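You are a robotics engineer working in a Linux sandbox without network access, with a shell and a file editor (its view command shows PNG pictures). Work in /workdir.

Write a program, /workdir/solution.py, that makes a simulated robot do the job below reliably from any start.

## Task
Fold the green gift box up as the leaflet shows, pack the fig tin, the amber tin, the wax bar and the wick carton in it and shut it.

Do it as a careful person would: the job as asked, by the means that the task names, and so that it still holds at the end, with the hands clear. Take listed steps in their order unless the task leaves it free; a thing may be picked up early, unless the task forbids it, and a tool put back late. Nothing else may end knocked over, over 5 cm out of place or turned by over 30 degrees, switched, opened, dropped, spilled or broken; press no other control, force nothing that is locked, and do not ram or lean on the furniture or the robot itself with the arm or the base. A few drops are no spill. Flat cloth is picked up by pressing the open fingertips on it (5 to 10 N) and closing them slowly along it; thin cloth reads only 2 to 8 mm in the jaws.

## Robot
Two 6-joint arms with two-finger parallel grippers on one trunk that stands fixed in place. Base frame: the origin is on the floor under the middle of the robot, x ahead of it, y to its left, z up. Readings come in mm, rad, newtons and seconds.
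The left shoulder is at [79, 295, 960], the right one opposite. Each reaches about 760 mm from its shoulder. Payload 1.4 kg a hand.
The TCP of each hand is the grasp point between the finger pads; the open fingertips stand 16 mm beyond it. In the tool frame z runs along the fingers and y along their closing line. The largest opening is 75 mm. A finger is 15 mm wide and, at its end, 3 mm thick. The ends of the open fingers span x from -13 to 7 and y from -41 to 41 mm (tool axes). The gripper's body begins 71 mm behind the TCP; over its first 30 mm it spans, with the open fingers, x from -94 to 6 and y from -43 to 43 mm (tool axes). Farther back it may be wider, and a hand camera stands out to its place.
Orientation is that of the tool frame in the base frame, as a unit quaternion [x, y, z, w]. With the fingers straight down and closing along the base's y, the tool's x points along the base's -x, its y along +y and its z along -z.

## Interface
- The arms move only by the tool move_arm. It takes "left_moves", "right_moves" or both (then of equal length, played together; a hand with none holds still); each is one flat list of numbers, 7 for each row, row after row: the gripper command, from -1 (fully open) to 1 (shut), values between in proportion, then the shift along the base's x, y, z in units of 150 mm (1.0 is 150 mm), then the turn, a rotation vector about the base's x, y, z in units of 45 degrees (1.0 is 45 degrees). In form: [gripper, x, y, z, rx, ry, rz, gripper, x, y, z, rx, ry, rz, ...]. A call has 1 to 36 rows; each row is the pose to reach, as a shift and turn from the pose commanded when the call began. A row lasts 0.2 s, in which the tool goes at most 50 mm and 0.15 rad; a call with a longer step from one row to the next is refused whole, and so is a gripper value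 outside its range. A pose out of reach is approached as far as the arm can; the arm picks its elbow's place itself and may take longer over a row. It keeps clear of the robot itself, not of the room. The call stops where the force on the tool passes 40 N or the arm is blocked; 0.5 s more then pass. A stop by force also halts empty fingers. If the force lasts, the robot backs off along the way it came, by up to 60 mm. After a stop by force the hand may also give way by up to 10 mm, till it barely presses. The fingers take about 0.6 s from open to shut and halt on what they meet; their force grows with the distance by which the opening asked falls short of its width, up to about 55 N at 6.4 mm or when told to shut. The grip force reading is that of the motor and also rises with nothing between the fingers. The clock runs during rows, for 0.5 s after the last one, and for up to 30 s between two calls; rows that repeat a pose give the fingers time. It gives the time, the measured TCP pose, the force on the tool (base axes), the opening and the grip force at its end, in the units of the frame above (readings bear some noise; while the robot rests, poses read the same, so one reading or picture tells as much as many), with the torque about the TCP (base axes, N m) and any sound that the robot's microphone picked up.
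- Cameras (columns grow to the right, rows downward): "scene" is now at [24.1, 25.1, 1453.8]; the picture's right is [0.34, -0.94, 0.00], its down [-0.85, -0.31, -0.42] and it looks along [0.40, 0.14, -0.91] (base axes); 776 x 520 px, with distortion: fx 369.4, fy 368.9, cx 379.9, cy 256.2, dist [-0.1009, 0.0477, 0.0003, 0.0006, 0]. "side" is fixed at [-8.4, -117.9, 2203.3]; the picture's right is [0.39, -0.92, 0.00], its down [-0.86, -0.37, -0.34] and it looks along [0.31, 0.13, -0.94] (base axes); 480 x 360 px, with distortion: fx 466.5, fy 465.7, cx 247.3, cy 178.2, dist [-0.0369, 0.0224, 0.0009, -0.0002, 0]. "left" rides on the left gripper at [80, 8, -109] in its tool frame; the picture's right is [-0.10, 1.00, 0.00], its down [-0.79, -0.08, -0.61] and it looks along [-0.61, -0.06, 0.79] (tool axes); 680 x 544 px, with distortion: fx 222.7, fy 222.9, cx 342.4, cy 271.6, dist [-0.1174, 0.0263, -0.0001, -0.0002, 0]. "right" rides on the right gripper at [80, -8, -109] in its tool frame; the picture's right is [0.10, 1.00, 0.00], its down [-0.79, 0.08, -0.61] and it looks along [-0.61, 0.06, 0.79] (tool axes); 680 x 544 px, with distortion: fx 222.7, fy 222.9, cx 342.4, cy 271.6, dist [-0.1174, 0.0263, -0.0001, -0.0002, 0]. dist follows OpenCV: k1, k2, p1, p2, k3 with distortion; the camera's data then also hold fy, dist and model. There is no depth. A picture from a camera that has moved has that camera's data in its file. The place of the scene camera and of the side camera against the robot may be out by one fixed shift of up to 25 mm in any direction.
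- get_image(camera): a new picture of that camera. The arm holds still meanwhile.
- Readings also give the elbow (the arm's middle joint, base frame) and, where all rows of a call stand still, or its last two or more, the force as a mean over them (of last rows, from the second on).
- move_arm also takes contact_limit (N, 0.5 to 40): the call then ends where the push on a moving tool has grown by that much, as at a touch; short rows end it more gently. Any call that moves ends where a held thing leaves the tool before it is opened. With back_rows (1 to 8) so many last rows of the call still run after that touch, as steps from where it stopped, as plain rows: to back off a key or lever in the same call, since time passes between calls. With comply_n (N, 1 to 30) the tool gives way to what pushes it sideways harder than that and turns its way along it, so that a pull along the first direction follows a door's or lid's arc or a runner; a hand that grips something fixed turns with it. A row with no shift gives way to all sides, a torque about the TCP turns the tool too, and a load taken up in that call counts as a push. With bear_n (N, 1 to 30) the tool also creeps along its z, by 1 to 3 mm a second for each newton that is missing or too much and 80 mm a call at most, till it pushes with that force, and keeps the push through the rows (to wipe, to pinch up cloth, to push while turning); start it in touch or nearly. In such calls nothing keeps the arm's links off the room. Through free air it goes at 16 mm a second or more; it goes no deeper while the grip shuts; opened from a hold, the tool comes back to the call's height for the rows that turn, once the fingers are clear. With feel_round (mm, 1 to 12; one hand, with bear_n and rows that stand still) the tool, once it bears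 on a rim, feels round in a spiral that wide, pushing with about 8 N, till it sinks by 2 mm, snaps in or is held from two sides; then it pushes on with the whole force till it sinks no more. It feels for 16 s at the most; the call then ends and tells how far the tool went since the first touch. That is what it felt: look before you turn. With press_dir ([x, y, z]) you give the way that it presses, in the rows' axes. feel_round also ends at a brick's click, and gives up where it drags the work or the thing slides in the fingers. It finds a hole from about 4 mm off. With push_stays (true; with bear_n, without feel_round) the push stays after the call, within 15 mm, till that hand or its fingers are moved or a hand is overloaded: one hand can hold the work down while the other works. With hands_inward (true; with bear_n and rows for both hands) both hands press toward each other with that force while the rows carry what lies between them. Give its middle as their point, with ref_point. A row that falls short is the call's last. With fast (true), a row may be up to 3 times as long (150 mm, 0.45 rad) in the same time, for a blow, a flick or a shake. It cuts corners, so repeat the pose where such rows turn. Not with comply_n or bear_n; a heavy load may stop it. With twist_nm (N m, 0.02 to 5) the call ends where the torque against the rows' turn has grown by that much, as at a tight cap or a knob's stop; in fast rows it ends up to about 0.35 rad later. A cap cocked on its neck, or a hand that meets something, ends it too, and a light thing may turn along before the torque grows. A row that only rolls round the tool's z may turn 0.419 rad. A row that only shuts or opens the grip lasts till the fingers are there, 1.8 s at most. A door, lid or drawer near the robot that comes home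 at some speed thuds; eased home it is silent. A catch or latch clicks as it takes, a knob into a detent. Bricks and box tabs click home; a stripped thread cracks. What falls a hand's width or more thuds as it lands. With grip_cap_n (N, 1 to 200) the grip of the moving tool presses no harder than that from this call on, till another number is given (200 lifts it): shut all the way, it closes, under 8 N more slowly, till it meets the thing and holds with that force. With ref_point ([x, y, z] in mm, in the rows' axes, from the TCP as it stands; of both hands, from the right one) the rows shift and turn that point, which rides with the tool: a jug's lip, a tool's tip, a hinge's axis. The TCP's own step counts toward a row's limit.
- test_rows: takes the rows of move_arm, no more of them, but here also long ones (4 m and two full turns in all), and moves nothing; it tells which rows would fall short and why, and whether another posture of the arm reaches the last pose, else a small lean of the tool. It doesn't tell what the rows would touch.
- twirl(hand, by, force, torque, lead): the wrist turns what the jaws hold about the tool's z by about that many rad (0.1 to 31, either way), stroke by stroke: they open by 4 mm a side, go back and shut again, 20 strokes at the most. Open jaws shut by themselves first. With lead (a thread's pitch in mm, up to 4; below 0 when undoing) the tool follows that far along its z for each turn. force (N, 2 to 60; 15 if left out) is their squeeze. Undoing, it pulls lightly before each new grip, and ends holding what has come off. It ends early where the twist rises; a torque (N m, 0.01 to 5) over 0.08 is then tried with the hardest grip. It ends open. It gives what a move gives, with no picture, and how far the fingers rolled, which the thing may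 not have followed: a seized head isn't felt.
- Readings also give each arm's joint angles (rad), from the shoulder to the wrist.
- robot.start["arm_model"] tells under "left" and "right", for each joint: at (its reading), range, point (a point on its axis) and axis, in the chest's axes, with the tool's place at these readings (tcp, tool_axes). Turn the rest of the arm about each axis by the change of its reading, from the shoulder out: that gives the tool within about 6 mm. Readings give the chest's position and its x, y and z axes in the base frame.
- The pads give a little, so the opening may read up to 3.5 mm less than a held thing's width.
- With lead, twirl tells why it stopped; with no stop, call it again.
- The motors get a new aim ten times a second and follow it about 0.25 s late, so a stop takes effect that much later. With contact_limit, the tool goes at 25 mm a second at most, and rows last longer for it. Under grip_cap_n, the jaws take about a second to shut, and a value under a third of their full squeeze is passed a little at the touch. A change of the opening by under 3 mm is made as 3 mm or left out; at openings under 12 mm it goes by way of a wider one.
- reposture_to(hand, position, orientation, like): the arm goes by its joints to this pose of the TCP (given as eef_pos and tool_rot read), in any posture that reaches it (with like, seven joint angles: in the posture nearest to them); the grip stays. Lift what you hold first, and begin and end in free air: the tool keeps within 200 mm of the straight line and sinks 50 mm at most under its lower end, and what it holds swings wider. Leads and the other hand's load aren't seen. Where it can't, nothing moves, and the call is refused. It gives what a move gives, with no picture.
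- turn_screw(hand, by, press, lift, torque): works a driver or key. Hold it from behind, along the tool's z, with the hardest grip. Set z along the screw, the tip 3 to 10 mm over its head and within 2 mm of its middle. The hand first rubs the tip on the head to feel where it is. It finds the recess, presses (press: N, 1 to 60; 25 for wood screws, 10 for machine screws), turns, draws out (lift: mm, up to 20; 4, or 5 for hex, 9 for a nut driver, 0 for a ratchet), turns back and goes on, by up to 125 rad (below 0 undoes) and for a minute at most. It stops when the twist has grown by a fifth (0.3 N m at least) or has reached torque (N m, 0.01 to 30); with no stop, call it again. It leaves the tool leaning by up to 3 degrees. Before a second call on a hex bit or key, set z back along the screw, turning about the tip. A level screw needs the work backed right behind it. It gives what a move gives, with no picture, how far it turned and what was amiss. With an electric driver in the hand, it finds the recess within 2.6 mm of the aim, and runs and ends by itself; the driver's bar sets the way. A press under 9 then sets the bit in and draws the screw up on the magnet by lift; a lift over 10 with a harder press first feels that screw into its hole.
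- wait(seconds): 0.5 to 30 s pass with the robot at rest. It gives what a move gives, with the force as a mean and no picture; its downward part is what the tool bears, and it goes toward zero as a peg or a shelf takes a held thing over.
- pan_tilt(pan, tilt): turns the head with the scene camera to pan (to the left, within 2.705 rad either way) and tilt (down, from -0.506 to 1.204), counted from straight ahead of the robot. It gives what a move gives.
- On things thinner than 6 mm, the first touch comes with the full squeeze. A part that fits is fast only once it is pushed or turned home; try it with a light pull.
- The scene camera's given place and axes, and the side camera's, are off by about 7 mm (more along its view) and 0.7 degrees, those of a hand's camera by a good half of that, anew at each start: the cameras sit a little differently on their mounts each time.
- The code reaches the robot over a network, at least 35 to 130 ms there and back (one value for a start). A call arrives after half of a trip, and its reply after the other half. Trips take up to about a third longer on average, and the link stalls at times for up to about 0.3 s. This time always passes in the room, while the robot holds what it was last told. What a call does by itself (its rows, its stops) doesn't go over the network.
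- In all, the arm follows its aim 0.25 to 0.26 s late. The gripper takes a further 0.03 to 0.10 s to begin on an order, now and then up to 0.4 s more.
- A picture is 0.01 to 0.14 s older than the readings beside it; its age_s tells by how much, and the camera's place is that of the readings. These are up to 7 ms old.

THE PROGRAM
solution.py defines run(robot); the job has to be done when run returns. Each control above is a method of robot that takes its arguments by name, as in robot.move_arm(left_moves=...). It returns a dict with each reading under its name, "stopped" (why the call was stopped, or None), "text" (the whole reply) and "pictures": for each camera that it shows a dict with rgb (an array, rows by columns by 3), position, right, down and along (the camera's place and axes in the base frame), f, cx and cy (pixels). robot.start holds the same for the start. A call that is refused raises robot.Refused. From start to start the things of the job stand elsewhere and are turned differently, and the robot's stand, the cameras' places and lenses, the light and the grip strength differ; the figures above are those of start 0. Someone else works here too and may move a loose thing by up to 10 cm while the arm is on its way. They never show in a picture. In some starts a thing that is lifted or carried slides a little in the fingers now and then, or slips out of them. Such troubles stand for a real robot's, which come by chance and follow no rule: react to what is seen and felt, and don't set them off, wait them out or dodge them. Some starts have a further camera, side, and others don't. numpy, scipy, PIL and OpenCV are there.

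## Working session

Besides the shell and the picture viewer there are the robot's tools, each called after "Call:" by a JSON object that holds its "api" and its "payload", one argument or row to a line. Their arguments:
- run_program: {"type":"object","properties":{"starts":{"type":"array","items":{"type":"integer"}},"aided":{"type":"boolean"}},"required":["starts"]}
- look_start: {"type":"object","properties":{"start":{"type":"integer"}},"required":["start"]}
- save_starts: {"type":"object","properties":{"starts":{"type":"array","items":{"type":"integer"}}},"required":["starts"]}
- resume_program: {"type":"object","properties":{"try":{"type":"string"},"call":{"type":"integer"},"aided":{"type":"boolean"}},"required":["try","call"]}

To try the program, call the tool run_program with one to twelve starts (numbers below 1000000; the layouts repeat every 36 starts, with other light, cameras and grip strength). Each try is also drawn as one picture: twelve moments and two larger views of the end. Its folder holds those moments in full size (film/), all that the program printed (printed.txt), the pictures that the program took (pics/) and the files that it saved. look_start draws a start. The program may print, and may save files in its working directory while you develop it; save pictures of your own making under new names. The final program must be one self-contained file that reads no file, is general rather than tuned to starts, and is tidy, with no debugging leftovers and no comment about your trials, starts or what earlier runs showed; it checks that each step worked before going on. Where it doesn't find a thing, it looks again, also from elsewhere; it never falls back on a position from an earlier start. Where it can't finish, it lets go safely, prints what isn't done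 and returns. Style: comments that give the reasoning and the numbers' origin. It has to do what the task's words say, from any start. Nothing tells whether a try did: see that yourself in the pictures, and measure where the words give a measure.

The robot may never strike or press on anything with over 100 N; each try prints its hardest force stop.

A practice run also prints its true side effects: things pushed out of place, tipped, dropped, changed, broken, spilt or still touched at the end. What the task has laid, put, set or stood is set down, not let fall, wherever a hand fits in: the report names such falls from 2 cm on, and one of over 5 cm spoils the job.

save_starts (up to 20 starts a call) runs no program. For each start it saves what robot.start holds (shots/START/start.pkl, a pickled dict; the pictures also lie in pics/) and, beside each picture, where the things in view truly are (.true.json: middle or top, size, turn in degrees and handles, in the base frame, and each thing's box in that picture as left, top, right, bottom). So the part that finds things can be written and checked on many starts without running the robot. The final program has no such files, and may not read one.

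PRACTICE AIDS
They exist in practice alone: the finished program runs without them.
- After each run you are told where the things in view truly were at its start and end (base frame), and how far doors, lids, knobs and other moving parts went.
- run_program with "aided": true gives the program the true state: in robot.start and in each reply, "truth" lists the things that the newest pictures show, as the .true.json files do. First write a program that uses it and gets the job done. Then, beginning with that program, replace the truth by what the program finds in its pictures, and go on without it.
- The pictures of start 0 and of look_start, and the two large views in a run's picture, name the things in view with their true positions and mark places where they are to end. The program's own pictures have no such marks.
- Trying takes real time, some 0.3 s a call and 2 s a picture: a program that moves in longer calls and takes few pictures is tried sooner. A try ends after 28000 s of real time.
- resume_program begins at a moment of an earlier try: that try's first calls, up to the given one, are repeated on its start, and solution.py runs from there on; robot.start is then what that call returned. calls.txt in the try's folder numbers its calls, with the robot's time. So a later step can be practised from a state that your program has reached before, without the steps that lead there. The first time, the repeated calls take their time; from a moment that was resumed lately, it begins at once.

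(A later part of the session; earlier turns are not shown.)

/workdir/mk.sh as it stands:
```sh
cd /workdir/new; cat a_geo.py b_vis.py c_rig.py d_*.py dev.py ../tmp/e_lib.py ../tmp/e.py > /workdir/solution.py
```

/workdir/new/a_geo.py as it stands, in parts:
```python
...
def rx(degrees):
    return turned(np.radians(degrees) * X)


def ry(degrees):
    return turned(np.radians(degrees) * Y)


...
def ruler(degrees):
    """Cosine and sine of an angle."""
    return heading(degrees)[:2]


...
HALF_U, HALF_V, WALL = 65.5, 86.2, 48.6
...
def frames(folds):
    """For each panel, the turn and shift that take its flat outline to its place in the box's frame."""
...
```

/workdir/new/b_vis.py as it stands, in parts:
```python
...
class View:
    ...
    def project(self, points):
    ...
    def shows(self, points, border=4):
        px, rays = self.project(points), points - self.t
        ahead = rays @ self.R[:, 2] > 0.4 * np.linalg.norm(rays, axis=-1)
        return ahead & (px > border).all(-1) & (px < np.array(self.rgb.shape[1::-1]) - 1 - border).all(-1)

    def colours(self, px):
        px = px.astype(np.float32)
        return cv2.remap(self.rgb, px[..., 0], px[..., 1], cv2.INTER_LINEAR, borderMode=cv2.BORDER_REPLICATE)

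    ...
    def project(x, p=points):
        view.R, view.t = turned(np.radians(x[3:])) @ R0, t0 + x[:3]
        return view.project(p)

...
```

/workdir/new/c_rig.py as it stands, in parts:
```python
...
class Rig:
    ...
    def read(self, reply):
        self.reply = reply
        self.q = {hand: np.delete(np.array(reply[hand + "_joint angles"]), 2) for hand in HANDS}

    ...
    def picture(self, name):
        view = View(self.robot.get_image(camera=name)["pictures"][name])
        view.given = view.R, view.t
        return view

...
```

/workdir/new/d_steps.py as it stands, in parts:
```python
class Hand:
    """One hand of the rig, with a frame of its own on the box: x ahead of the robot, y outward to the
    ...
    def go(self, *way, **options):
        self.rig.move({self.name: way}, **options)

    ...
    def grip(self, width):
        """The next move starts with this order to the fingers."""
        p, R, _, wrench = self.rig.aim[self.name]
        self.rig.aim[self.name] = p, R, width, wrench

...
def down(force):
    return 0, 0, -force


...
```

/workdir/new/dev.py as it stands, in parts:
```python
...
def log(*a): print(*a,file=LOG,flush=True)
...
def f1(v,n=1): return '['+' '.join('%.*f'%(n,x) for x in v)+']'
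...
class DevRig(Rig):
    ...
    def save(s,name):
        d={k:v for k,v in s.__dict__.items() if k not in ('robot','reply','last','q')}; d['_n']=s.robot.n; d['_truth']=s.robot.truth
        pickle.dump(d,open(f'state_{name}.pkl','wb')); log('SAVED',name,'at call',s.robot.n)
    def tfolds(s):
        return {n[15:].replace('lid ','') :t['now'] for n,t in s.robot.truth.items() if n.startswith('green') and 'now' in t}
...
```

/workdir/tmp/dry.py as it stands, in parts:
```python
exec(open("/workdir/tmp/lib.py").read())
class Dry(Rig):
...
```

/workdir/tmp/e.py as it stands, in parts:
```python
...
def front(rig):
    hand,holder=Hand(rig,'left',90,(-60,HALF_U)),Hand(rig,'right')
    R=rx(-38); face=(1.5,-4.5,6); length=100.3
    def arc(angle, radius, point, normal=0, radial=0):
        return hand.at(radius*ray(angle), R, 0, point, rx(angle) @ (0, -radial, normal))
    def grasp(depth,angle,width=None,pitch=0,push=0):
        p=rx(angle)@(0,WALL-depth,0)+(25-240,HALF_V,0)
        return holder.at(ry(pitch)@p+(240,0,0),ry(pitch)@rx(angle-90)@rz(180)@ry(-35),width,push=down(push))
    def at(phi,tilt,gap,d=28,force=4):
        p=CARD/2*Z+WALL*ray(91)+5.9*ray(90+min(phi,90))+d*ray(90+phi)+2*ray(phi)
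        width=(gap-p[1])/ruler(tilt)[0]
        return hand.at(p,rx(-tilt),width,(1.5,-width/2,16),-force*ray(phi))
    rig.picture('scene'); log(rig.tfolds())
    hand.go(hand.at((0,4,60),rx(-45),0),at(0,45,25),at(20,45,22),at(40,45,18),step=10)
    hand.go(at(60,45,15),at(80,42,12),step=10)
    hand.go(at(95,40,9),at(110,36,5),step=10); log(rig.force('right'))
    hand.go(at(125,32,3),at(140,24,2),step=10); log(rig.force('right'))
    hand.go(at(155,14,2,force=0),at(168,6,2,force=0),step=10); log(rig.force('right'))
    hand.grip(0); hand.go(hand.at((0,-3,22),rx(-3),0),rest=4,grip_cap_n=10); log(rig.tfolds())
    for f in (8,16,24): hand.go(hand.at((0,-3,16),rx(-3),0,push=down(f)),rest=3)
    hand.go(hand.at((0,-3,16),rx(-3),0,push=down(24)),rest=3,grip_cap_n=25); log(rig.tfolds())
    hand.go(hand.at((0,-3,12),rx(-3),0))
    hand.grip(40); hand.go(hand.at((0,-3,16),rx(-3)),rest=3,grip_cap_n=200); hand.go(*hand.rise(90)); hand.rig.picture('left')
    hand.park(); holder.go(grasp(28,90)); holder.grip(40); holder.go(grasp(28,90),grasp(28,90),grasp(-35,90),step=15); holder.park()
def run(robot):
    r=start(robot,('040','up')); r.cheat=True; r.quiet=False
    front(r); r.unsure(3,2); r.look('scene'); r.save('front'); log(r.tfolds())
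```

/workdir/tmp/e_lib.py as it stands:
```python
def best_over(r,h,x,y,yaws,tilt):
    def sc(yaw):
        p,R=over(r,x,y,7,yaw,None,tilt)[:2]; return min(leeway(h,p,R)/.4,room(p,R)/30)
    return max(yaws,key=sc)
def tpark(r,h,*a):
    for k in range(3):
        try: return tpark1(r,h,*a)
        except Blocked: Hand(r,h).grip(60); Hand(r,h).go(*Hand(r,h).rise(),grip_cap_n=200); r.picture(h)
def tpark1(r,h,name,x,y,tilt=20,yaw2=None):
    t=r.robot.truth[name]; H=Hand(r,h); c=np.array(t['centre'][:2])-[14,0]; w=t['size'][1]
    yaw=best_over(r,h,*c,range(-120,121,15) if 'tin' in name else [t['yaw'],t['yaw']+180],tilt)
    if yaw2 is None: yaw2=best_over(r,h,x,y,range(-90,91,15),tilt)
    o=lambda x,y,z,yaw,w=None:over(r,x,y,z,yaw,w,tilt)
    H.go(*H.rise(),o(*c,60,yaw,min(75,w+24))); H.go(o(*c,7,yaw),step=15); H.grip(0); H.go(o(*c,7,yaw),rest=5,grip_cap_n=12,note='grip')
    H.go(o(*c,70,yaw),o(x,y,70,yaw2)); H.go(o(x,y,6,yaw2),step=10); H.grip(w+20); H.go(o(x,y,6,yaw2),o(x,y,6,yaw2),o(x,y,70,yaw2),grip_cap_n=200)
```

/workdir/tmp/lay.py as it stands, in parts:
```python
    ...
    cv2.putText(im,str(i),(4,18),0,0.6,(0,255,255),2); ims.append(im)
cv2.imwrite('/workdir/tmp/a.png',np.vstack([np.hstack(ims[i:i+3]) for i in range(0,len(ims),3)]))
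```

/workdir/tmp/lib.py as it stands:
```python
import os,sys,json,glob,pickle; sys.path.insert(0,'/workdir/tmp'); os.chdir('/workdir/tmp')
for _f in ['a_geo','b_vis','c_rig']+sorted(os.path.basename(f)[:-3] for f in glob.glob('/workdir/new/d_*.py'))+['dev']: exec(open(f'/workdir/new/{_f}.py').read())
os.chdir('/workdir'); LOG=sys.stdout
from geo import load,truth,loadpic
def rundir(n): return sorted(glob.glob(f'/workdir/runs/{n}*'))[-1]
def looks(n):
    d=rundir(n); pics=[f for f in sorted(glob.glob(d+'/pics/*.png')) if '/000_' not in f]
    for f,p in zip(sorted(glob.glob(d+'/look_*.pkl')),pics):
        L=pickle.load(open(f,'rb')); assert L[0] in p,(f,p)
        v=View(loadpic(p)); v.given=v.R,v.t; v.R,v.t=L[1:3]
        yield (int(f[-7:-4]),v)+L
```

```bash
cd /workdir; ./L 0 420
```

```text
{'right side': 91.8, 'right front ear': 89.7, 'left side': 70.6, 'left front ear': 89.9, 'right back ear': 90.6, 'front wall': 90.1, 'left back ear': 90.4, 'wall top': 1.3, 'inner wall': 1.3, 'back wall': 0.0, 'left wing': 0.0, 'right wing': 0.4, 'lid': 1.1, 'flap': 0.0}
190  l [-64 -60 57] is [-59 -62 55] F [-2 -1 5] w55.3 g1  iw=14 lfe=101 wt=32
191  l [-55 -60 37] is [-50 -62 36] F [-2 -2 6] w63.1 g1  lfe=114 wt=65
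192  l [-51 -60 28] is [-49 -62 29] F [-3 -1 4] w46.2 g0  iw=35 lfe=110 wt=69
[2 -0 13]
    STOP 193 stopped in row 4 (left hand): the held thing left the tool; the commanded pose is now the measured one [1 0 1] [-2 -1 3]
194  l [-53 -60 23] is [-56 -60 27] F [-0 -3 4] w31.5 g1  fw=88 iw=83 lfe=89 wt=53
[1 -1 14]
195  l [-59 -60 22] is [-58 -61 24] F [-3 -2 2] w16.1 g2  iw=101 wt=62
[2 -2 14]
196  l [-62 -60 22] is [-62 -61 23] F [-2 -3 2] w7.8 g23  fw=90 iw=114 wt=66
{'right side': 91.8, 'right front ear': 89.9, 'left side': 70.6, 'left front ear': 89.8, 'right back ear': 90.6, 'front wall': 90.1, 'left back ear': 90.4, 'wall top': 66.1, 'inner wall': 113.8, 'back wall': 0.0, 'left wing': 0.0, 'right wing': 0.4, 'lid': 1.1, 'flap': 0.0}
197  l [-62 -60 16] is [-62 -61 21] F [-0 -1 14] w7.8 g23  
198  l [-62 -60 16] is [-62 -62 20] F [-2 -2 21] w7.6 g23  
199  l [-62 -60 16] is [-63 -64 18] F [-0 0 28] w7.6 g23  
200  l [-62 -60 16] is [-63 -64 18] F [-0 -0 28] w7.8 g23  
{'right side': 91.8, 'right front ear': 89.8, 'left side': 70.6, 'left front ear': 89.6, 'right back ear': 90.6, 'front wall': 90.0, 'left back ear': 90.4, 'wall top': 66.7, 'inner wall': 113.3, 'back wall': 0.0, 'left wing': 0.0, 'right wing': 0.4, 'lid': 1.1, 'flap': 0.0}
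201  l [-62 -60 12] is [-61 -61 23] F [-2 -0 5] w7.6 g23  
202  l [-62 -60 16] is [-59 -60 23] F [1 1 1] w39.7 g0  fw=87 iw=93 wt=52
203  l [-59 -60 90] is [-56 -63 88] F [-2 -2 -3] w39.5 g0  fw=52 iw=66 wt=36
205  l [-200 -26 116] is [-203 -28 114] F [1 -3 0] w39.5 g0  
206  r [25 -86 21] is [26 -88 16] F [-1 3 -0] w1.5 g58  rs=90
207  r [25 -86 84] is [27 -89 81] F [-0 0 -2] w39.5 g0  rs=80
208  r [249 -20 116] is [250 -23 115] F [-0 -4 -0] w39.5 g0  
   look 209 scene  365/431  box [378 26] -90.7 off [-14.6 2.2 -1.1] 0.3 
SAVED front at call 209
{'right side': 79.9, 'right front ear': 89.4, 'left side': 70.6, 'left front ear': 88.1, 'right back ear': 90.6, 'front wall': 51.6, 'left back ear': 90.4, 'wall top': 36.5, 'inner wall': 66.4, 'back wall': -0.0, 'left wing': 0.7, 'right wing': 0.4, 'lid': 0.0, 'flap': 0.0}
```

```bash
cd /workdir; python3 - <<'E'
s=open('tmp/e.py').read()
a=s.index("    rig.picture('scene'); log"); b=s.index("    hand.grip(40); hand.go(hand.at((0,-3,16)")
s=s[:a]+'''    hand.go(hand.at((0,4,60),rx(-45),0),at(0,45,25,20),at(20,45,22,16),at(40,45,18,12,6),step=10)
    hand.go(at(60,45,15,9,8),at(80,42,12,9,10),step=10)
    hand.go(at(95,40,9,9,12),step=10,rest=3)
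    hand.go(at(100,40,9,9,18),step=10,rest=3); rig.picture('left'); log(rig.tfolds())
    hand.go(at(100,40,9,18,6),step=10)
    hand.go(at(110,36,5),step=10)
    hand.go(at(125,32,3),step=10); hand.go(at(140,24,2),step=10)
    hand.go(at(155,14,2,force=0),at(168,6,2,force=0),step=10)
    hand.grip(0); hand.go(hand.at((0,-3,16),rx(-3),0),rest=4); log(rig.tfolds())
'''+s[b:]
open('tmp/e.py','w').write(s)
E
sh mk.sh
```

```text
(no output)
```

Call:
{"api": "resume_program", "payload": {
  "try": "040_start13",
  "call": 188,
  "aided": true
}}

```text
start 13: the program ran to its end; ended at 429 s after 20 calls; force stops 0; side effects: none; picture: runs/042_start13/film.png
truly, at the start (base frame, mm): green gift box middle [398.0, -27.0, 741.0], turned -88.0 degrees; fig tin middle [269.0, -210.0, 749.0], turned -6.0 degrees; green gift box inside top [400.0, -27.0, 742.0], turned -88.0 degrees; amber tin middle [400.0, -235.0, 749.0], turned 120.0 degrees; wax bar middle [327.0, 194.0, 749.0], turned -88.0 degrees; wick carton middle [246.0, 240.0, 749.0], turned -96.0 degrees; green gift box right side middle [403.0, -138.0, 741.0], turned to -0.0 degrees (shut 90.0, open 0.0); green gift box right front ear middle [311.0, -141.0, 741.0], turned to -0.0 degrees (shut 90.0, open 0.0); green gift box left side middle [394.0, 83.0, 741.0], turned to -0.0 degrees (shut 90.0, open 0.0); green gift box left front ear middle [302.0, 80.0, 741.0], turned to -0.0 degrees (shut 90.0, open 0.0); green gift box right back ear middle [492.0, -134.0, 741.0], turned to 0.0 degrees (shut 90.0, open 0.0); green gift box front wall middle [308.0, -31.0, 741.0], turned to -0.0 degrees (shut 90.0, open 0.0); green gift box left back ear middle [483.0, 87.0, 741.0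], turned to 0.0 degrees (shut 90.0, open 0.0); green gift box wall top middle [281.0, -32.0, 741.0], turned to -0.0 degrees (shut 90.0, open 0.0); green gift box inner wall middle [254.0, -33.0, 741.0], turned to -0.0 degrees (shut 90.0, open 0.0); green gift box back wall middle [488.0, -24.0, 741.0], turned to -0.0 degrees (shut 90.0, open 0.0)
truly, at the end (base frame, mm): green gift box middle [393.0, 23.0, 741.0], turned 179.0 degrees; fig tin middle [578.0, -306.0, 749.0], turned -156.0 degrees; green gift box inside top [393.0, 22.0, 743.0], turned 179.0 degrees; amber tin middle [639.0, -252.0, 749.0], turned 136.0 degrees; wax bar middle [344.0, 374.0, 749.0], turned 90.0 degrees; wick carton middle [284.0, 451.0, 749.0], turned -106.0 degrees; green gift box lid flap middle [388.0, -233.0, 741.0], turned to 0.0 degrees (shut 90.0, open 0.0); green gift box wall top middle [395.0, 119.0, 782.0], turned to 47.1 degrees (shut 90.0, open 0.0); green gift box lid middle [389.0, -152.0, 741.0], turned to 0.0 degrees (shut 90.0, open 0.0); green gift box inner wall middle [395.0, 99.0, 799.0], turned to 46.3 degrees (shut 90.0, open 0.0); green gift box front wall middle [395.0, 104.0, 760.0], turned to 51.1 degrees (shut 90.0, open 0.0); green gift box right lid wing middle [289.0, -153.0, 741.0], turned to 0.4 degrees (shut 90.0, open 0.0); green gift box right front ear middle [333.0, 88.0, 770.0], turned to 89.4 degrees (shut 90.0, open 0.0); green gift box left lid wing middle [490.0, -157.0, 741.0], turned to 0.7 degrees (shut 90.0, open 0.0); green gift box left front ear middle [456.0, 86.0, 770.0], turned to 88.0 degrees (shut 90.0, open 0.0); green gift box back wall middle [391.0, -67.0, 741.0], turned to -0.0 degrees (shut 90.0, open 0.0)
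truly, parts that move: green gift box right side turns from 90 (shut) to 0 (open) degrees: -0 at the start, -0 to 91.8 on the way, 79.9 at the end; green gift box right front ear turns from 90 (shut) to 0 (open) degrees: -0 at the start, -0 to 90.1 on the way, 89.4 at the end; green gift box left side turns from 90 (shut) to 0 (open) degrees: -0 at the start, -0 to -0 on the way, -0 at the end; green gift box left front ear turns from 90 (shut) to 0 (open) degrees: -0 at the start, -0 to 116.8 on the way, 88 at the end; green gift box right back ear turns from 90 (shut) to 0 (open) degrees: 0 at the start, 0 to 90.6 on the way, 90.6 at the end; green gift box front wall turns from 90 (shut) to 0 (open) degrees: -0 at the start, -0 to 90.6 on the way, 51.1 at the end; green gift box left back ear turns from 90 (shut) to 0 (open) degrees: 0 at the start, 0 to 90.4 on the way, 90.4 at the end; green gift box wall top turns from 90 (shut) to 0 (open) degrees: -0 at the start, -0 to 85.5 on the way, 47.1 at the end
```

```bash
cd /workdir; ./L 0 220
```

```text
189  l [-69 -60 50] is [-69 -62 48] F [-6 0 8] w40.5 g0  iw=11 lfe=99 wt=28
190  l [-64 -60 42] is [-62 -63 39] F [-5 -1 10] w36.7 g1  lfe=115 wt=66
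191  l [-62 -60 40] is [-61 -63 39] F [-6 -0 12] w33.1 g3  iw=14 lfe=116 wt=70
192  l [-62 -60 39] is [-62 -63 37] F [-2 2 17] w33.4 g4  wt=72
{'right side': 91.8, 'right front ear': 90.1, 'left side': 70.6, 'left front ear': 116.8, 'right back ear': 90.6, 'front wall': 89.9, 'left back ear': 90.4, 'wall top': 72.3, 'inner wall': 14.4, 'back wall': 0.0, 'left w
194  l [-58 -60 34] is [-59 -62 37] F [-7 -2 6] w44.5 g1  lfe=114
195  l [-51 -60 28] is [-50 -61 33] F [-3 -2 6] w48.5 g0  iw=24 lfe=108
196  l [-52 -60 24] is [-50 -61 29] F [-3 -1 4] w39.7 g1  iw=39 lfe=99 wt=74
197  l [-53 -60 23] is [-52 -61 25] F [-1 -3 3] w31.7 g0  iw=54 lfe=92 wt=79
    STOP 198 stopped in row 5 (left hand): the held thing left the tool; the commanded pose is now the measured one [1 0 1] [-0 -1 2]
199  l [-59 -60 22] is [-58 -61 22] F [-2 -3 1] w15.6 g2  iw=79 wt=86
200  l [-62 -60 16] is [-60 -61 21] F [-5 -4 5] w12.3 g54  iw=88 lfe=90 wt=81
{'right side': 91.6, 'right front ear': 89.6, 'left side': 70.6, 'left front ear': 89.5, 'right back ear': 90.6, 'front wall': 88.9, 'left back ear': 90.4, 'wall top': 80.8, 'inner wall': 88.1, 'back wall': 0.1, 'left wi
201  l [-62 -60 16] is [-62 -59 20] F [-2 -1 3] w40.5 g0  iw=73 wt=78
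202  l [-62 -59 90] is [-60 -61 87] F [-0 1 -2] w40.3 g0  fw=51 iw=46 lfe=88 wt=47
204  l [-200 -26 116] is [-201 -29 114] F [1 -2 0] w40.3 g0  
205  r [25 -86 21] is [27 -88 16] F [-0 3 -1] w1.5 g58  
206  r [25 -86 84] is [27 -90 81] F [-0 -0 -1] w39.5 g0  rs=80
207  r [249 -20 116] is [250 -21 112] F [-1 -3 -1] w39.5 g0  
   look 208 scene  338/422  box [379 25] -91.0 off [-13.9 1.9 -1.1] 0.0 
SAVED front at call 208
{'right side': 79.9, 'right front ear': 89.4, 'left side': 70.6, 'left front ear': 88.0, 'right back ear': 90.6, 'front wall': 51.1, 'left back ear': 90.4, 'wall top': 47.1, 'inner wall': 46.3, 'back wall': -0.0, 'left w
```

```bash
cd /workdir; cat > tmp/t2.py <<'E'
exec(open("/workdir/tmp/lib.py").read())
ims=[]
for run in ('026',):
  for n,v,name,R,t,folds,*_ in looks(run):
    if name=='scene': continue
    u,w=np.meshgrid(np.arange(-175,-45,.125),np.arange(20,72,.125))
    for sg in (1,-1):
        P=np.stack([u,sg*w,0*u+1.5],-1)
        if not v.shows(P[::50,::50]).all(): continue
        d=np.linalg.norm(t-[-60,sg*45,0])
        im=v.colours(v.project(P)); im=np.clip(im*2.2,0,255).astype(np.uint8)[...,::-1].copy()
        for x in (-168,-165.8,-120,-114.1,-65.5,-59.6): cv2.line(im,(int((x+175)*8),0),(int((x+175)*8),30),(255,0,255),1)
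        cv2.putText(im,f'{n} {name} {d:.0f} {t}',(5,400),0,.6,(0,255,255),2); ims.append((d,im))
ims.sort(key=lambda a:a[0]); print([round(a[0]) for a in ims])
cv2.imwrite('tmp/a.png',np.vstack([a[1] for a in ims[:3]]))
E
python3 tmp/t2.py
```

```text
[215, 216, 287, 287, 298]
```

View /workdir/tmp/a.png

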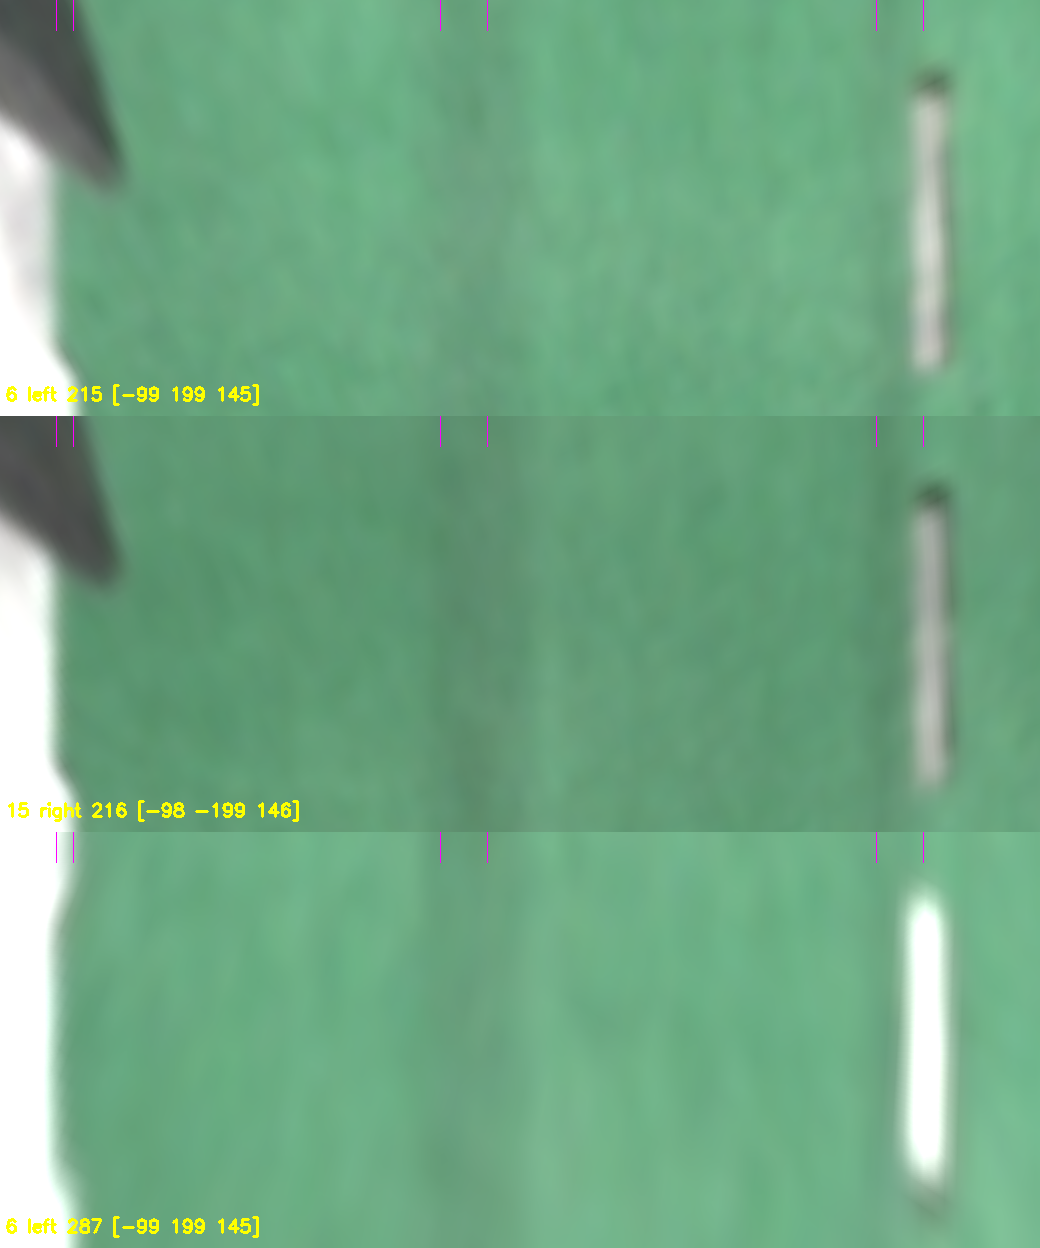

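```bash
cd /workdir; python3 - <<'E'
s=open('tmp/e.py').read()
a=s.index("    hand.go(hand.at((0,4,60)"); b=s.index("    hand.grip(40); hand.go(hand.at((0,-3,16)")
s=s[:a]+'''    hand.go(hand.at((0,4,60),rx(-45),0),at(0,45,25,20),at(20,45,22,16),at(40,45,18,12,6),at(60,45,15,9,8),at(80,42,12,9,10),at(95,40,9,9,10),step=10)
    hand.go(at(100,40,9,18,6),at(110,36,5),at(125,32,3),step=10); hand.go(at(140,22,2,32,2),step=10); rig.save('half')
    hand.go(at(152,8,2,38,0),step=10)
    hand.go(hand.at((0,-9,8),rx(3),20),rest=3)
    hand.go(hand.at((0,-7,8),rx(5),14),rest=3)
    hand.grip(0); hand.go(hand.at((0,-3,8),rx(5),0),rest=4,grip_cap_n=12)
    hand.go(hand.at((0,-3,8),rx(5),0),rest=4,grip_cap_n=200)
    hand.go(hand.at((0,-3,8),rx(-3),0),rest=4);rig.picture('left'); log(rig.tfolds())
'''+s[b:]
open('tmp/e.py','w').write(s)
E
sh mk.sh
```

```text
(no output)
```

Call:
{"api": "resume_program", "payload": {
  "try": "040_start13",
  "call": 188,
  "aided": true
}}

```text
start 13: the program ran to its end; ended at 432 s after 20 calls; force stops 0; side effects: none; picture: runs/043_start13/film.png
truly, at the start (base frame, mm): green gift box middle [398.0, -27.0, 741.0], turned -88.0 degrees; fig tin middle [269.0, -210.0, 749.0], turned -6.0 degrees; green gift box inside top [400.0, -27.0, 742.0], turned -88.0 degrees; amber tin middle [400.0, -235.0, 749.0], turned 120.0 degrees; wax bar middle [327.0, 194.0, 749.0], turned -88.0 degrees; wick carton middle [246.0, 240.0, 749.0], turned -96.0 degrees; green gift box right side middle [403.0, -138.0, 741.0], turned to -0.0 degrees (shut 90.0, open 0.0); green gift box right front ear middle [311.0, -141.0, 741.0], turned to -0.0 degrees (shut 90.0, open 0.0); green gift box left side middle [394.0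, 83.0, 741.0], turned to -0.0 degrees (shut 90.0, open 0.0); green gift box left front ear middle [302.0, 80.0, 741.0], turned to -0.0 degrees (shut 90.0, open 0.0); green gift box right back ear middle [492.0, -134.0, 741.0], turned to 0.0 degrees (shut 90.0, open 0.0); green gift box front wall middle [308.0, -31.0, 741.0], turned to -0.0 degrees (shut 90.0, open 0.0); green gift box left back ear middle [483.0, 87.0, 741.0], turned to 0.0 degrees (shut 90.0, open 0.0); green gift box wall top middle [281.0, -32.0, 741.0], turned to -0.0 degrees (shut 90.0, open 0.0); green gift box inner wall middle [254.0, -33.0, 741.0], turned to -0.0 degrees (shut 90.0, open 0.0); green gift box back wall middle [488.0, -24.0, 741.0], turned to -0.0 degrees (shut 90.0, open 0.0)
truly, at the end (base frame, mm): green gift box middle [392.0, 22.0, 741.0], turned 179.0 degrees; fig tin middle [578.0, -306.0, 749.0], turned -156.0 degrees; green gift box inside top [392.0, 21.0, 743.0], turned 179.0 degrees; amber tin middle [639.0, -252.0, 749.0], turned 136.0 degrees; wax bar middle [344.0, 374.0, 749.0], turned 90.0 degrees; wick carton middle [284.0, 451.0, 749.0], turned -106.0 degrees; green gift box lid flap middle [387.0, -234.0, 741.0], turned to 0.0 degrees (shut 90.0, open 0.0); green gift box wall top middle [394.0, 117.0, 782.0], turned to 51.0 degrees (shut 90.0, open 0.0); green gift box lid middle [389.0, -153.0, 741.0], turned to 0.0 degrees (shut 90.0, open 0.0); green gift box inner wall middle [394.0, 94.0, 792.0], turned to 60.6 degrees (shut 90.0, open 0.0); green gift box front wall middle [394.0, 103.0, 761.0], turned to 52.1 degrees (shut 90.0, open 0.0); green gift box right lid wing middle [288.0, -154.0, 741.0], turned to 0.4 degrees (shut 90.0, open 0.0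); green gift box right front ear middle [333.0, 87.0, 769.0], turned to 89.4 degrees (shut 90.0, open 0.0); green gift box left lid wing middle [489.0, -158.0, 741.0], turned to 0.7 degrees (shut 90.0, open 0.0); green gift box left front ear middle [453.0, 86.0, 768.0], turned to 86.9 degrees (shut 90.0, open 0.0); green gift box back wall middle [391.0, -67.0, 741.0], turned to -0.0 degrees (shut 90.0, open 0.0)
truly, parts that move: green gift box right side turns from 90 (shut) to 0 (open) degrees: -0 at the start, -0 to 91.8 on the way, 82.9 at the end; green gift box right front ear turns from 90 (shut) to 0 (open) degrees: -0 at the start, -0 to 94 on the way, 89.4 at the end; green gift box left side turns from 90 (shut) to 0 (open) degrees: -0 at the start, -0 to -0 on the way, -0 at the end; green gift box left front ear turns from 90 (shut) to 0 (open) degrees: -0 at the start, -0 to 115.7 on the way, 86.9 at the end; green gift box right back ear turns from 90 (shut) to 0 (open) degrees: 0 at the start, 0 to 90.6 on the way, 90.6 at the end; green gift box front wall turns from 90 (shut) to 0 (open) degrees: -0 at the start, -0 to 90.6 on the way, 52.1 at the end; green gift box left back ear turns from 90 (shut) to 0 (open) degrees: 0 at the start, 0 to 90.4 on the way, 90.4 at the end; green gift box wall top turns from 90 (shut) to 0 (open) degrees: -0 at the start, -0 to 99.8 on the way, 51 at the end
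```

```bash
cd /workdir; ./L 0 220
```

```text
189  l [-62 -60 40] is [-61 -62 40] F [-7 0 12] w33.1 g2  iw=11 lfe=116 wt=67
190  l [-52 -60 24] is [-49 -61 32] F [-4 -0 9] w39.5 g10  iw=20 lfe=108 rfe=92 wt=83
    STOP 191 stopped in row 3 (left hand): the held thing left the tool; the commanded pose is now the measured one [2 1 1] [-0 -2 2]
192  l [-52 -60 20] is [-50 -60 24] F [-2 -1 5] w33.8 g1  iw=34 lfe=93 wt=94
SAVED half at call 192
193  l [-53 -60 15] is [-52 -61 19] F [-4 -3 4] w27.4 g2  iw=44 wt=100
    STOP 194 stopped in row 5 (left hand): the held thing left the tool; the commanded pose is now the measured one [-3 2 2] [-1 -0 2]
195  l [-56 -60 8] is [-57 -61 12] F [-2 -1 2] w17.9 g2  iw=91 lfe=91 rfe=90 wt=76 BOX[396 23 741 -91 0]
196  l [-59 -60 8] is [-60 -61 12] F [-5 -4 4] w13.5 g9  iw=102 wt=72
197  l [-63 -60 8] is [-62 -60 12] F [1 1 3] w13.5 g8  
198  l [-63 -60 8] is [-62 -59 12] F [-1 0 4] w8.4 g37  iw=110 wt=70
199  l [-62 -60 8] is [-62 -58 12] F [4 3 3] w7.4 g31  iw=112 lfe=90 wt=68
{'right side': 91.7, 'right front ear': 89.6, 'left side': 70.6, 'left front ear': 89.6, 'right back ear': 90.6, 'front wall': 90.0, 'left back ear': 90.4, 'wall top': 68.0, 'inner wall': 112.1, 'back wall': 0.0, 'left w
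201  l [-62 -60 16] is [-60 -59 14] F [2 1 -2] w40.5 g1  fw=88 iw=84
202  l [-60 -59 90] is [-58 -60 88] F [-0 0 -0] w40.5 g0  fw=53 iw=61 lfe=87 wt=51
204  l [-200 -26 116] is [-201 -28 115] F [0 -2 -1] w40.5 g0  
205  r [25 -86 21] is [27 -88 18] F [-1 3 -3] w1.5 g58  rs=90 BOX[392 22 742 -91 0]
206  r [25 -86 84] is [27 -90 80] F [-1 1 -1] w39.5 g0  rs=83
207  r [249 -20 116] is [251 -23 114] F [-1 -4 0] w39.5 g0  
   look 208 scene  358/438  box [378 25] -91.1 off [-13.6 3.1 -1.1] -0.1 
SAVED front at call 208
{'right side': 82.9, 'right front ear': 89.4, 'left side': 70.6, 'left front ear': 86.9, 'right back ear': 90.6, 'front wall': 52.1, 'left back ear': 90.4, 'wall top': 51.0, 'inner wall': 60.6, 'back wall': -0.0, 'left w
```

```bash
cd /workdir; python3 - <<'E'
s=open('tmp/e.py').read()
a=s.index("    hand.go(hand.at((0,4,60)"); b=s.index("    hand.grip(40); hand.go(hand.at((0,-3,16)")
s=s[:a]+'''    def tell():
        t=rig.tfolds(); a,b,c=t['front wall'],t['wall top'],t['inner wall']; R,o=frames(t)['inner wall']
        log('      ',a,b,c,'tab',f1(R@(-169,0,0)+o))
    hand.go(at(152,8,2,38,0),step=10); tell()
    hand.go(hand.at((0,-9,8),rx(0),20),rest=3); tell()
    hand.go(hand.at((0,-7,8),rx(0),14),rest=3); tell()
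    for t in (3,6,9,12,15,12,9,6,3):
        hand.go(hand.at((0,-14+7*ruler(t)[0]+41*np.tan(np.radians(t))+1,8),rx(t)),rest=4); tell()
    rig.picture('left')
'''+s[b:]
s=s.replace("('040','up')","('043','half')")
open('tmp/e.py','w').write(s)
E
sh mk.sh
```

```text
(no output)
```

Call:
{"api": "resume_program", "payload": {
  "try": "043_start13",
  "call": 192,
  "aided": true
}}

```text
start 13: the program crashed; ended at 420 s after 9 calls; force stops 0; side effects: gift front is still touched; gift inner is still touched; gift right side is still touched; picture: runs/044_start13/film.png
truly, at the start (base frame, mm): green gift box middle [398.0, -27.0, 741.0], turned -88.0 degrees; fig tin middle [269.0, -210.0, 749.0], turned -6.0 degrees; green gift box inside top [400.0, -27.0, 742.0], turned -88.0 degrees; amber tin middle [400.0, -235.0, 749.0], turned 120.0 degrees; wax bar middle [327.0, 194.0, 749.0], turned -88.0 degrees; wick carton middle [246.0, 240.0, 749.0], turned -96.0 degrees; green gift box right side middle [403.0, -138.0, 741.0], turned to -0.0 degrees (shut 90.0, open 0.0); green gift box right front ear middle [311.0, -141.0, 741.0], turned to -0.0 degrees (shut 90.0, open 0.0); green gift box left side middle [394.0, 83.0, 741.0], turned to -0.0 degrees (shut 90.0, open 0.0); green gift box left front ear middle [302.0, 80.0, 741.0], turned to -0.0 degrees (shut 90.0, open 0.0); green gift box right back ear middle [492.0, -134.0, 741.0], turned to 0.0 degrees (shut 90.0, open 0.0); green gift box front wall middle [308.0, -31.0, 741.0], turned to -0.0 degrees (shut 90.0, open 0.0); green gift box left back ear middle [483.0, 87.0, 741.0], turned to 0.0 degrees (shut 90.0, open 0.0); green gift box wall top middle [281.0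, -32.0, 741.0], turned to -0.0 degrees (shut 90.0, open 0.0); green gift box inner wall middle [254.0, -33.0, 741.0], turned to -0.0 degrees (shut 90.0, open 0.0); green gift box back wall middle [488.0, -24.0, 741.0], turned to -0.0 degrees (shut 90.0, open 0.0)
truly, at the end (base frame, mm): green gift box middle [395.0, 23.0, 741.0], turned 179.0 degrees; fig tin middle [578.0, -306.0, 749.0], turned -156.0 degrees; green gift box inside top [395.0, 22.0, 742.0], turned 179.0 degrees; amber tin middle [639.0, -252.0, 749.0], turned 136.0 degrees; wax bar middle [344.0, 374.0, 749.0], turned 90.0 degrees; wick carton middle [284.0, 451.0, 749.0], turned -106.0 degrees; green gift box right side middle [310.0, 24.0, 766.0], turned to 91.6 degrees (shut 90.0, open 0.0); green gift box right back ear middle [336.0, -39.0, 765.0], turned to 90.6 degrees (shut 90.0, open 0.0); green gift box inner wall middle [396.0, 83.0, 767.0], turned to 107.2 degrees (shut 90.0, open 0.0); green gift box front wall middle [396.0, 89.0, 766.0], turned to 90.5 degrees (shut 90.0, open 0.0); green gift box wall top middle [396.0, 85.0, 791.0], turned to 73.0 degrees (shut 90.0, open 0.0); green gift box back wall middle [394.0, -67.0, 741.0], turned to 0.0 degrees (shut 90.0, open 0.0); green gift box left front ear middle [453.0, 85.0, 766.0], turned to 90.0 degrees (shut 90.0, open 0.0); green gift box right lid wing middle [293.0, -154.0, 741.0], turned to 0.4 degrees (shut 90.0, open 0.0); green gift box left back ear middle [455.0, -40.0, 766.0], turned to 90.4 degrees (shut 90.0, open 0.0); green gift box left side middle [482.0, 22.0, 766.0], turned to 89.1 degrees (shut 90.0, open 0.0)
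truly, parts that move: green gift box right side turns from 90 (shut) to 0 (open) degrees: -0 at the start, -0 to 91.8 on the way, 91.6 at the end; green gift box right front ear turns from 90 (shut) to 0 (open) degrees: -0 at the start, -0 to 94 on the way, 90 at the end; green gift box left side turns from 90 (shut) to 0 (open) degrees: -0 at the start, -0 to 89.1 on the way, 89.1 at the end; green gift box left front ear turns from 90 (shut) to 0 (open) degrees: -0 at the start, -0 to 115.7 on the way, 90 at the end; green gift box right back ear turns from 90 (shut) to 0 (open) degrees: 0 at the start, 0 to 90.6 on the way, 90.6 at the end; green gift box front wall turns from 90 (shut) to 0 (open) degrees: -0 at the start, -0 to 90.6 on the way, 90.5 at the end; green gift box left back ear turns from 90 (shut) to 0 (open) degrees: 0 at the start, 0 to 90.4 on the way, 90.4 at the end; green gift box wall top turns from 90 (shut) to 0 (open) degrees: -0 at the start, -0 to 99.8 on the way, 73 at the end
Traceback (most recent call last):
  File "solution.py", line 947, in run
    front(r); r.unsure(3,2); r.look('scene'); r.save('front'); log(r.tfolds())
    ~~~~~^^^
  File "solution.py", line 941, in front
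    hand.go(hand.at((0,-14+7*ruler(t)[0]+41*np.tan(np.radians(t))+1,8),rx(t)),rest=4); tell()
    ~~~~~~~^^^^^^^^^^^^^^^^^^^^^^^^^^^^^^^^^^^^^^^^^^^^^^^^^^^^^^^^^^^^^^^^^^^^^^^^^^
  File "solution.py", line 688, in go
    self.rig.move({self.name: way}, **options)
    ~~~~~~~~~~~~~^^^^^^^^^^^^^^^^^^^^^^^^^^^^^
  File "solution.py", line 895, in move
    try: Rig.move(s,ways,**kw)
         ~~~~~~~~^^^^^^^^^^^^^
  File "solution.py", line 655, in move
    raise Blocked(stop)
<run_path>.Blocked: the right arm falls short
```

```bash
cd /workdir; ./L 0 220
```

```text
193  l [-53 -60 15] is [-52 -61 19] F [-4 -3 6] w27.4 g2  iw=44 wt=100
       90.5 99.8 44.4 tab [-31.0 0.0 8.3]
194  l [-56 -60 8] is [-56 -61 16] F [-4 -3 7] w19.9 g6  iw=59 lfe=91 rfe=91
       90.4 99.5 59.0 tab [-41.7 0.0 2.6]
195  l [-58 -60 8] is [-57 -61 16] F [-0 2 7] w17.5 g30  iw=73 wt=89
       90.5 89.3 73.0 tab [-44.7 0.0 2.6]
196  l [-62 -60 8] is [-57 -61 17] F [-6 -3 7] w17.5 g31  
       90.5 89.1 73.2 tab [-44.7 0.0 2.6]
197  l [-64 -60 8] is [-57 -61 17] F [-6 -4 7] w18.1 g34  
       90.6 88.5 74.0 tab [-44.8 0.0 2.6]
198  l [-66 -60 8] is [-58 -62 17] F [-8 -3 7] w18.6 g38  iw=76 rfe=93 wt=87
       90.6 87.4 75.5 tab [-45.2 0.0 2.6]
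199  l [-68 -60 8] is [-60 -63 17] F [-9 -3 7] w17.5 g30  iw=89 wt=78
       90.6 78.5 88.9 tab [-49.0 0.0 2.5]
    STOP 200 stopped in row 4 (left hand): the held thing left the tool; the commanded pose is now the measured one [1 1 0] [-1 -0 2]
201  l [-70 -60 8] is [-66 -61 17] F [-2 -2 6] w13.9 g6 ['right SHORT: row 2 (row 2: the arm would meet the other arm; short by 9.0 mm and 0.035 rad)'] iw=107 rfe=90 wt=73
```

```bash
cd /workdir; python3 - <<'E'
s=open('tmp/e.py').read()
a=s.index("    hand.go(at(152,8,2,38,0)"); b=s.index("    hand.grip(40); hand.go(hand.at((0,-3,16)")
s=s[:a]+'''    hand=Hand(rig,'left',90,(0,HALF_U))
    hand.go(hand.at((-50,4,50),rx(-42),0),hand.at((0,4,60),rx(-45),0),at(0,45,25),at(20,45,22),at(40,45,18),at(60,45,15),at(80,42,12),step=10); tell()
    hand.go(at(95,40,9),at(110,36,5),at(125,32,3),at(140,22,2,32,2),step=10); tell()
    hand.go(at(152,8,2,34,0),hand.at((0,-9,15),rx(0),20),step=10); tell(); rig.save('half')
    hand.grip(0); hand.go(hand.at((0,-3,15),rx(0),0),rest=4,grip_cap_n=25); tell()
    for n in (0,12,-12,12,-12,0):
        hand.go(hand.at((0,-3,25),ry(n),0,(-4,0,6),down(16)),rest=2); tell()
    rig.picture('left')
    hand.go(hand.at((0,-3,12),rx(0),0))
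'''+s[b:]
s=s.replace("('043','half')","('040','up')")
open('tmp/e.py','w').write(s)
E
sh mk.sh
```

```text
(no output)
```

Call:
{"api": "resume_program", "payload": {
  "try": "040_start13",
  "call": 188,
  "aided": true
}}

```text
start 13: the program ran to its end; ended at 435 s after 21 calls; force stops 0; side effects: none; picture: runs/045_start13/film.png
truly, at the start (base frame, mm): green gift box middle [398.0, -27.0, 741.0], turned -88.0 degrees; fig tin middle [269.0, -210.0, 749.0], turned -6.0 degrees; green gift box inside top [400.0, -27.0, 742.0], turned -88.0 degrees; amber tin middle [400.0, -235.0, 749.0], turned 120.0 degrees; wax bar middle [327.0, 194.0, 749.0], turned -88.0 degrees; wick carton middle [246.0, 240.0, 749.0], turned -96.0 degrees; green gift box right side middle [403.0, -138.0, 741.0], turned to -0.0 degrees (shut 90.0, open 0.0); green gift box right front ear middle [311.0, -141.0, 741.0], turned to -0.0 degrees (shut 90.0, open 0.0); green gift box left side middle [394.0, 83.0, 741.0], turned to -0.0 degrees (shut 90.0, open 0.0); green gift box left front ear middle [302.0, 80.0, 741.0], turned to -0.0 degrees (shut 90.0, open 0.0); green gift box right back ear middle [492.0, -134.0, 741.0], turned to 0.0 degrees (shut 90.0, open 0.0); green gift box front wall middle [308.0, -31.0, 741.0], turned to -0.0 degrees (shut 90.0, open 0.0); green gift box left back ear middle [483.0, 87.0, 741.0], turned to 0.0 degrees (shut 90.0, open 0.0); green gift box wall top middle [281.0, -32.0, 741.0], turned to -0.0 degrees (shut 90.0, open 0.0); green gift box inner wall middle [254.0, -33.0, 741.0], turned to -0.0 degrees (shut 90.0, open 0.0); green gift box back wall middle [488.0, -24.0, 741.0], turned to -0.0 degrees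 (shut 90.0, open 0.0)
truly, at the end (base frame, mm): green gift box middle [394.0, 23.0, 741.0], turned 179.0 degrees; fig tin middle [578.0, -306.0, 749.0], turned -156.0 degrees; green gift box inside top [394.0, 22.0, 743.0], turned 179.0 degrees; amber tin middle [639.0, -252.0, 749.0], turned 136.0 degrees; wax bar middle [344.0, 374.0, 749.0], turned 90.0 degrees; wick carton middle [284.0, 451.0, 749.0], turned -106.0 degrees; green gift box lid flap middle [390.0, -234.0, 741.0], turned to 0.0 degrees (shut 90.0, open 0.0); green gift box wall top middle [395.0, 119.0, 782.0], turned to 34.3 degrees (shut 90.0, open 0.0); green gift box lid middle [391.0, -152.0, 741.0], turned to 0.0 degrees (shut 90.0, open 0.0); green gift box inner wall middle [395.0, 97.0, 795.0], turned to 69.5 degrees (shut 90.0, open 0.0); green gift box front wall middle [395.0, 104.0, 760.0], turned to 51.9 degrees (shut 90.0, open 0.0); green gift box right lid wing middle [291.0, -154.0, 741.0], turned to 0.4 degrees (shut 90.0, open 0.0); green gift box right front ear middle [333.0, 87.0, 770.0], turned to 89.4 degrees (shut 90.0, open 0.0); green gift box left lid wing middle [492.0, -157.0, 741.0], turned to 0.7 degrees (shut 90.0, open 0.0); green gift box left front ear middle [456.0, 86.0, 770.0], turned to 87.4 degrees (shut 90.0, open 0.0); green gift box back wall middle [393.0, -67.0, 741.0], turned to -0.0 degrees (shut 90.0, open 0.0)
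truly, parts that move: green gift box right side turns from 90 (shut) to 0 (open) degrees: -0 at the start, -0 to 91.8 on the way, 79.9 at the end; green gift box right front ear turns from 90 (shut) to 0 (open) degrees: -0 at the start, -0 to 90.1 on the way, 89.4 at the end; green gift box left side turns from 90 (shut) to 0 (open) degrees: -0 at the start, -0 to 91.9 on the way, 80.2 at the end; green gift box left front ear turns from 90 (shut) to 0 (open) degrees: -0 at the start, -0 to 113.7 on the way, 87.4 at the end; green gift box right back ear turns from 90 (shut) to 0 (open) degrees: 0 at the start, 0 to 90.6 on the way, 90.6 at the end; green gift box front wall turns from 90 (shut) to 0 (open) degrees: -0 at the start, -0 to 90.6 on the way, 51.9 at the end; green gift box left back ear turns from 90 (shut) to 0 (open) degrees: 0 at the start, 0 to 90.4 on the way, 90.4 at the end; green gift box wall top turns from 90 (shut) to 0 (open) degrees: -0 at the start, -0 to 64.5 on the way, 34.3 at the end
```

```bash
cd /workdir; ./L 0 220
```

```text
189  l [-55 -0 37] is [-51 -3 36] F [-3 -1 6] w62.1 g0  iw=14 lfe=114 ls=81 wt=64
       90.6 64.3 13.6 tab [-11.6 0.0 61.6]
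    STOP 190 stopped in row 6 (left hand): the held thing left the tool; the commanded pose is now the measured one [0 0 1] [-0 -0 3]
191  l [-52 -0 20] is [-51 -1 36] F [-4 0 9] w31.5 g7  iw=64 lfe=110 ls=92 wt=49
       90.5 48.6 64.5 tab [-15.7 0.0 33.6]
192  l [-56 0 15] is [-57 -1 16] F [-3 -3 2] w18.4 g2  iw=102 lfe=90 ls=88 wt=62
       89.0 61.9 101.7 tab [-46.5 0.0 5.5]
SAVED half at call 192
193  l [-62 -0 15] is [-64 1 17] F [3 5 1] w7.0 g42  iw=115 wt=64
       90.4 64.5 115.4 tab [-60.1 0.0 2.9]
194  l [-62 -6 15] is [-62 -1 14] F [-0 5 17] w7.0 g42  
       90.4 64.5 115.4 tab [-60.1 0.0 2.9]
195  l [-62 -7 16] is [-63 -3 14] F [-2 -3 15] w7.0 g42  
       90.4 64.3 115.6 tab [-60.1 0.0 2.9]
196  l [-62 -3 14] is [-61 -0 12] F [0 5 14] w6.8 g41  
       90.2 63.7 116.2 tab [-60.1 0.0 2.9]
197  l [-62 -7 16] is [-63 -3 13] F [-2 -4 14] w7.0 g42  
       90.4 63.4 116.4 tab [-60.0 0.0 3.0]
198  l [-62 -3 14] is [-61 -1 10] F [1 4 13] w6.8 g41  iw=117 wt=63
       90.3 62.9 116.9 tab [-60.1 0.0 3.0]
199  l [-62 -6 15] is [-63 -2 10] F [-2 -4 14] w7.0 g43  
       90.4 62.8 117.0 tab [-60.1 0.0 3.0]
201  l [-62 -0 12] is [-63 -1 14] F [-5 -6 -2] w7.0 g42  BOX[396 23 741 -91 0]
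202  l [-62 -0 16] is [-58 -0 13] F [4 5 -1] w40.1 g0  fw=88 iw=98 wt=51
203  l [-58 -0 90] is [-51 -0 89] F [-1 0 -2] w40.1 g0  fw=52 iw=70 lfe=87 ls=80 wt=34
205  l [-200 -26 116] is [-201 -26 113] F [0 3 1] w40.1 g0  
206  r [25 -86 21] is [28 -88 16] F [-2 3 -2] w1.5 g58  rs=90 BOX[394 23 742 -91 0]
207  r [25 -86 84] is [26 -90 81] F [0 -0 -3] w39.5 g0  rs=80
208  r [249 -20 116] is [250 -21 114] F [-0 -4 1] w39.5 g0  
   look 209 scene  388/426  box [379 26] -90.6 off [-14.9 2.6 -1.1] 0.4 
SAVED front at call 209
{'right side': 79.9, 'right front ear': 89.4, 'left side': 80.2, 'left front ear': 87.4, 'right back ear': 90.6, 'front wall': 51.9, 'left back ear': 90.4, 'wall top': 34.3, 'inner wall': 69.5, 'back wall': -0.0, 'left w
```

```bash
cd /workdir; python3 - <<'E'
s=open('tmp/e.py').read()
a=s.index("    hand=Hand(rig,'left',90,(0,HALF_U))"); b=s.index("    hand.grip(40); hand.go(hand.at((0,-3,16)")
s=s[:a]+'''    hand.go(at(152,8,2,38,0),step=10); tell()
    hand.go(hand.at((0,-9,4),rx(0),22),rest=3); tell()
    hand.go(hand.at((0,-6,4),rx(0),15),rest=3); tell()
    hand.go(hand.at((0,-3,4),rx(0),8.5),rest=5); tell()
    hand.go(hand.at((0,-3,0),rx(0),8.5),rest=5); tell()
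    hand.go(hand.at((0,-3,4),rx(0),12),rest=5); tell()
    rig.picture('left')
'''+s[b:]
s=s.replace("('040','up')","('043','half')")
open('tmp/e.py','w').write(s)
E
sh mk.sh
```

```text
(no output)
```

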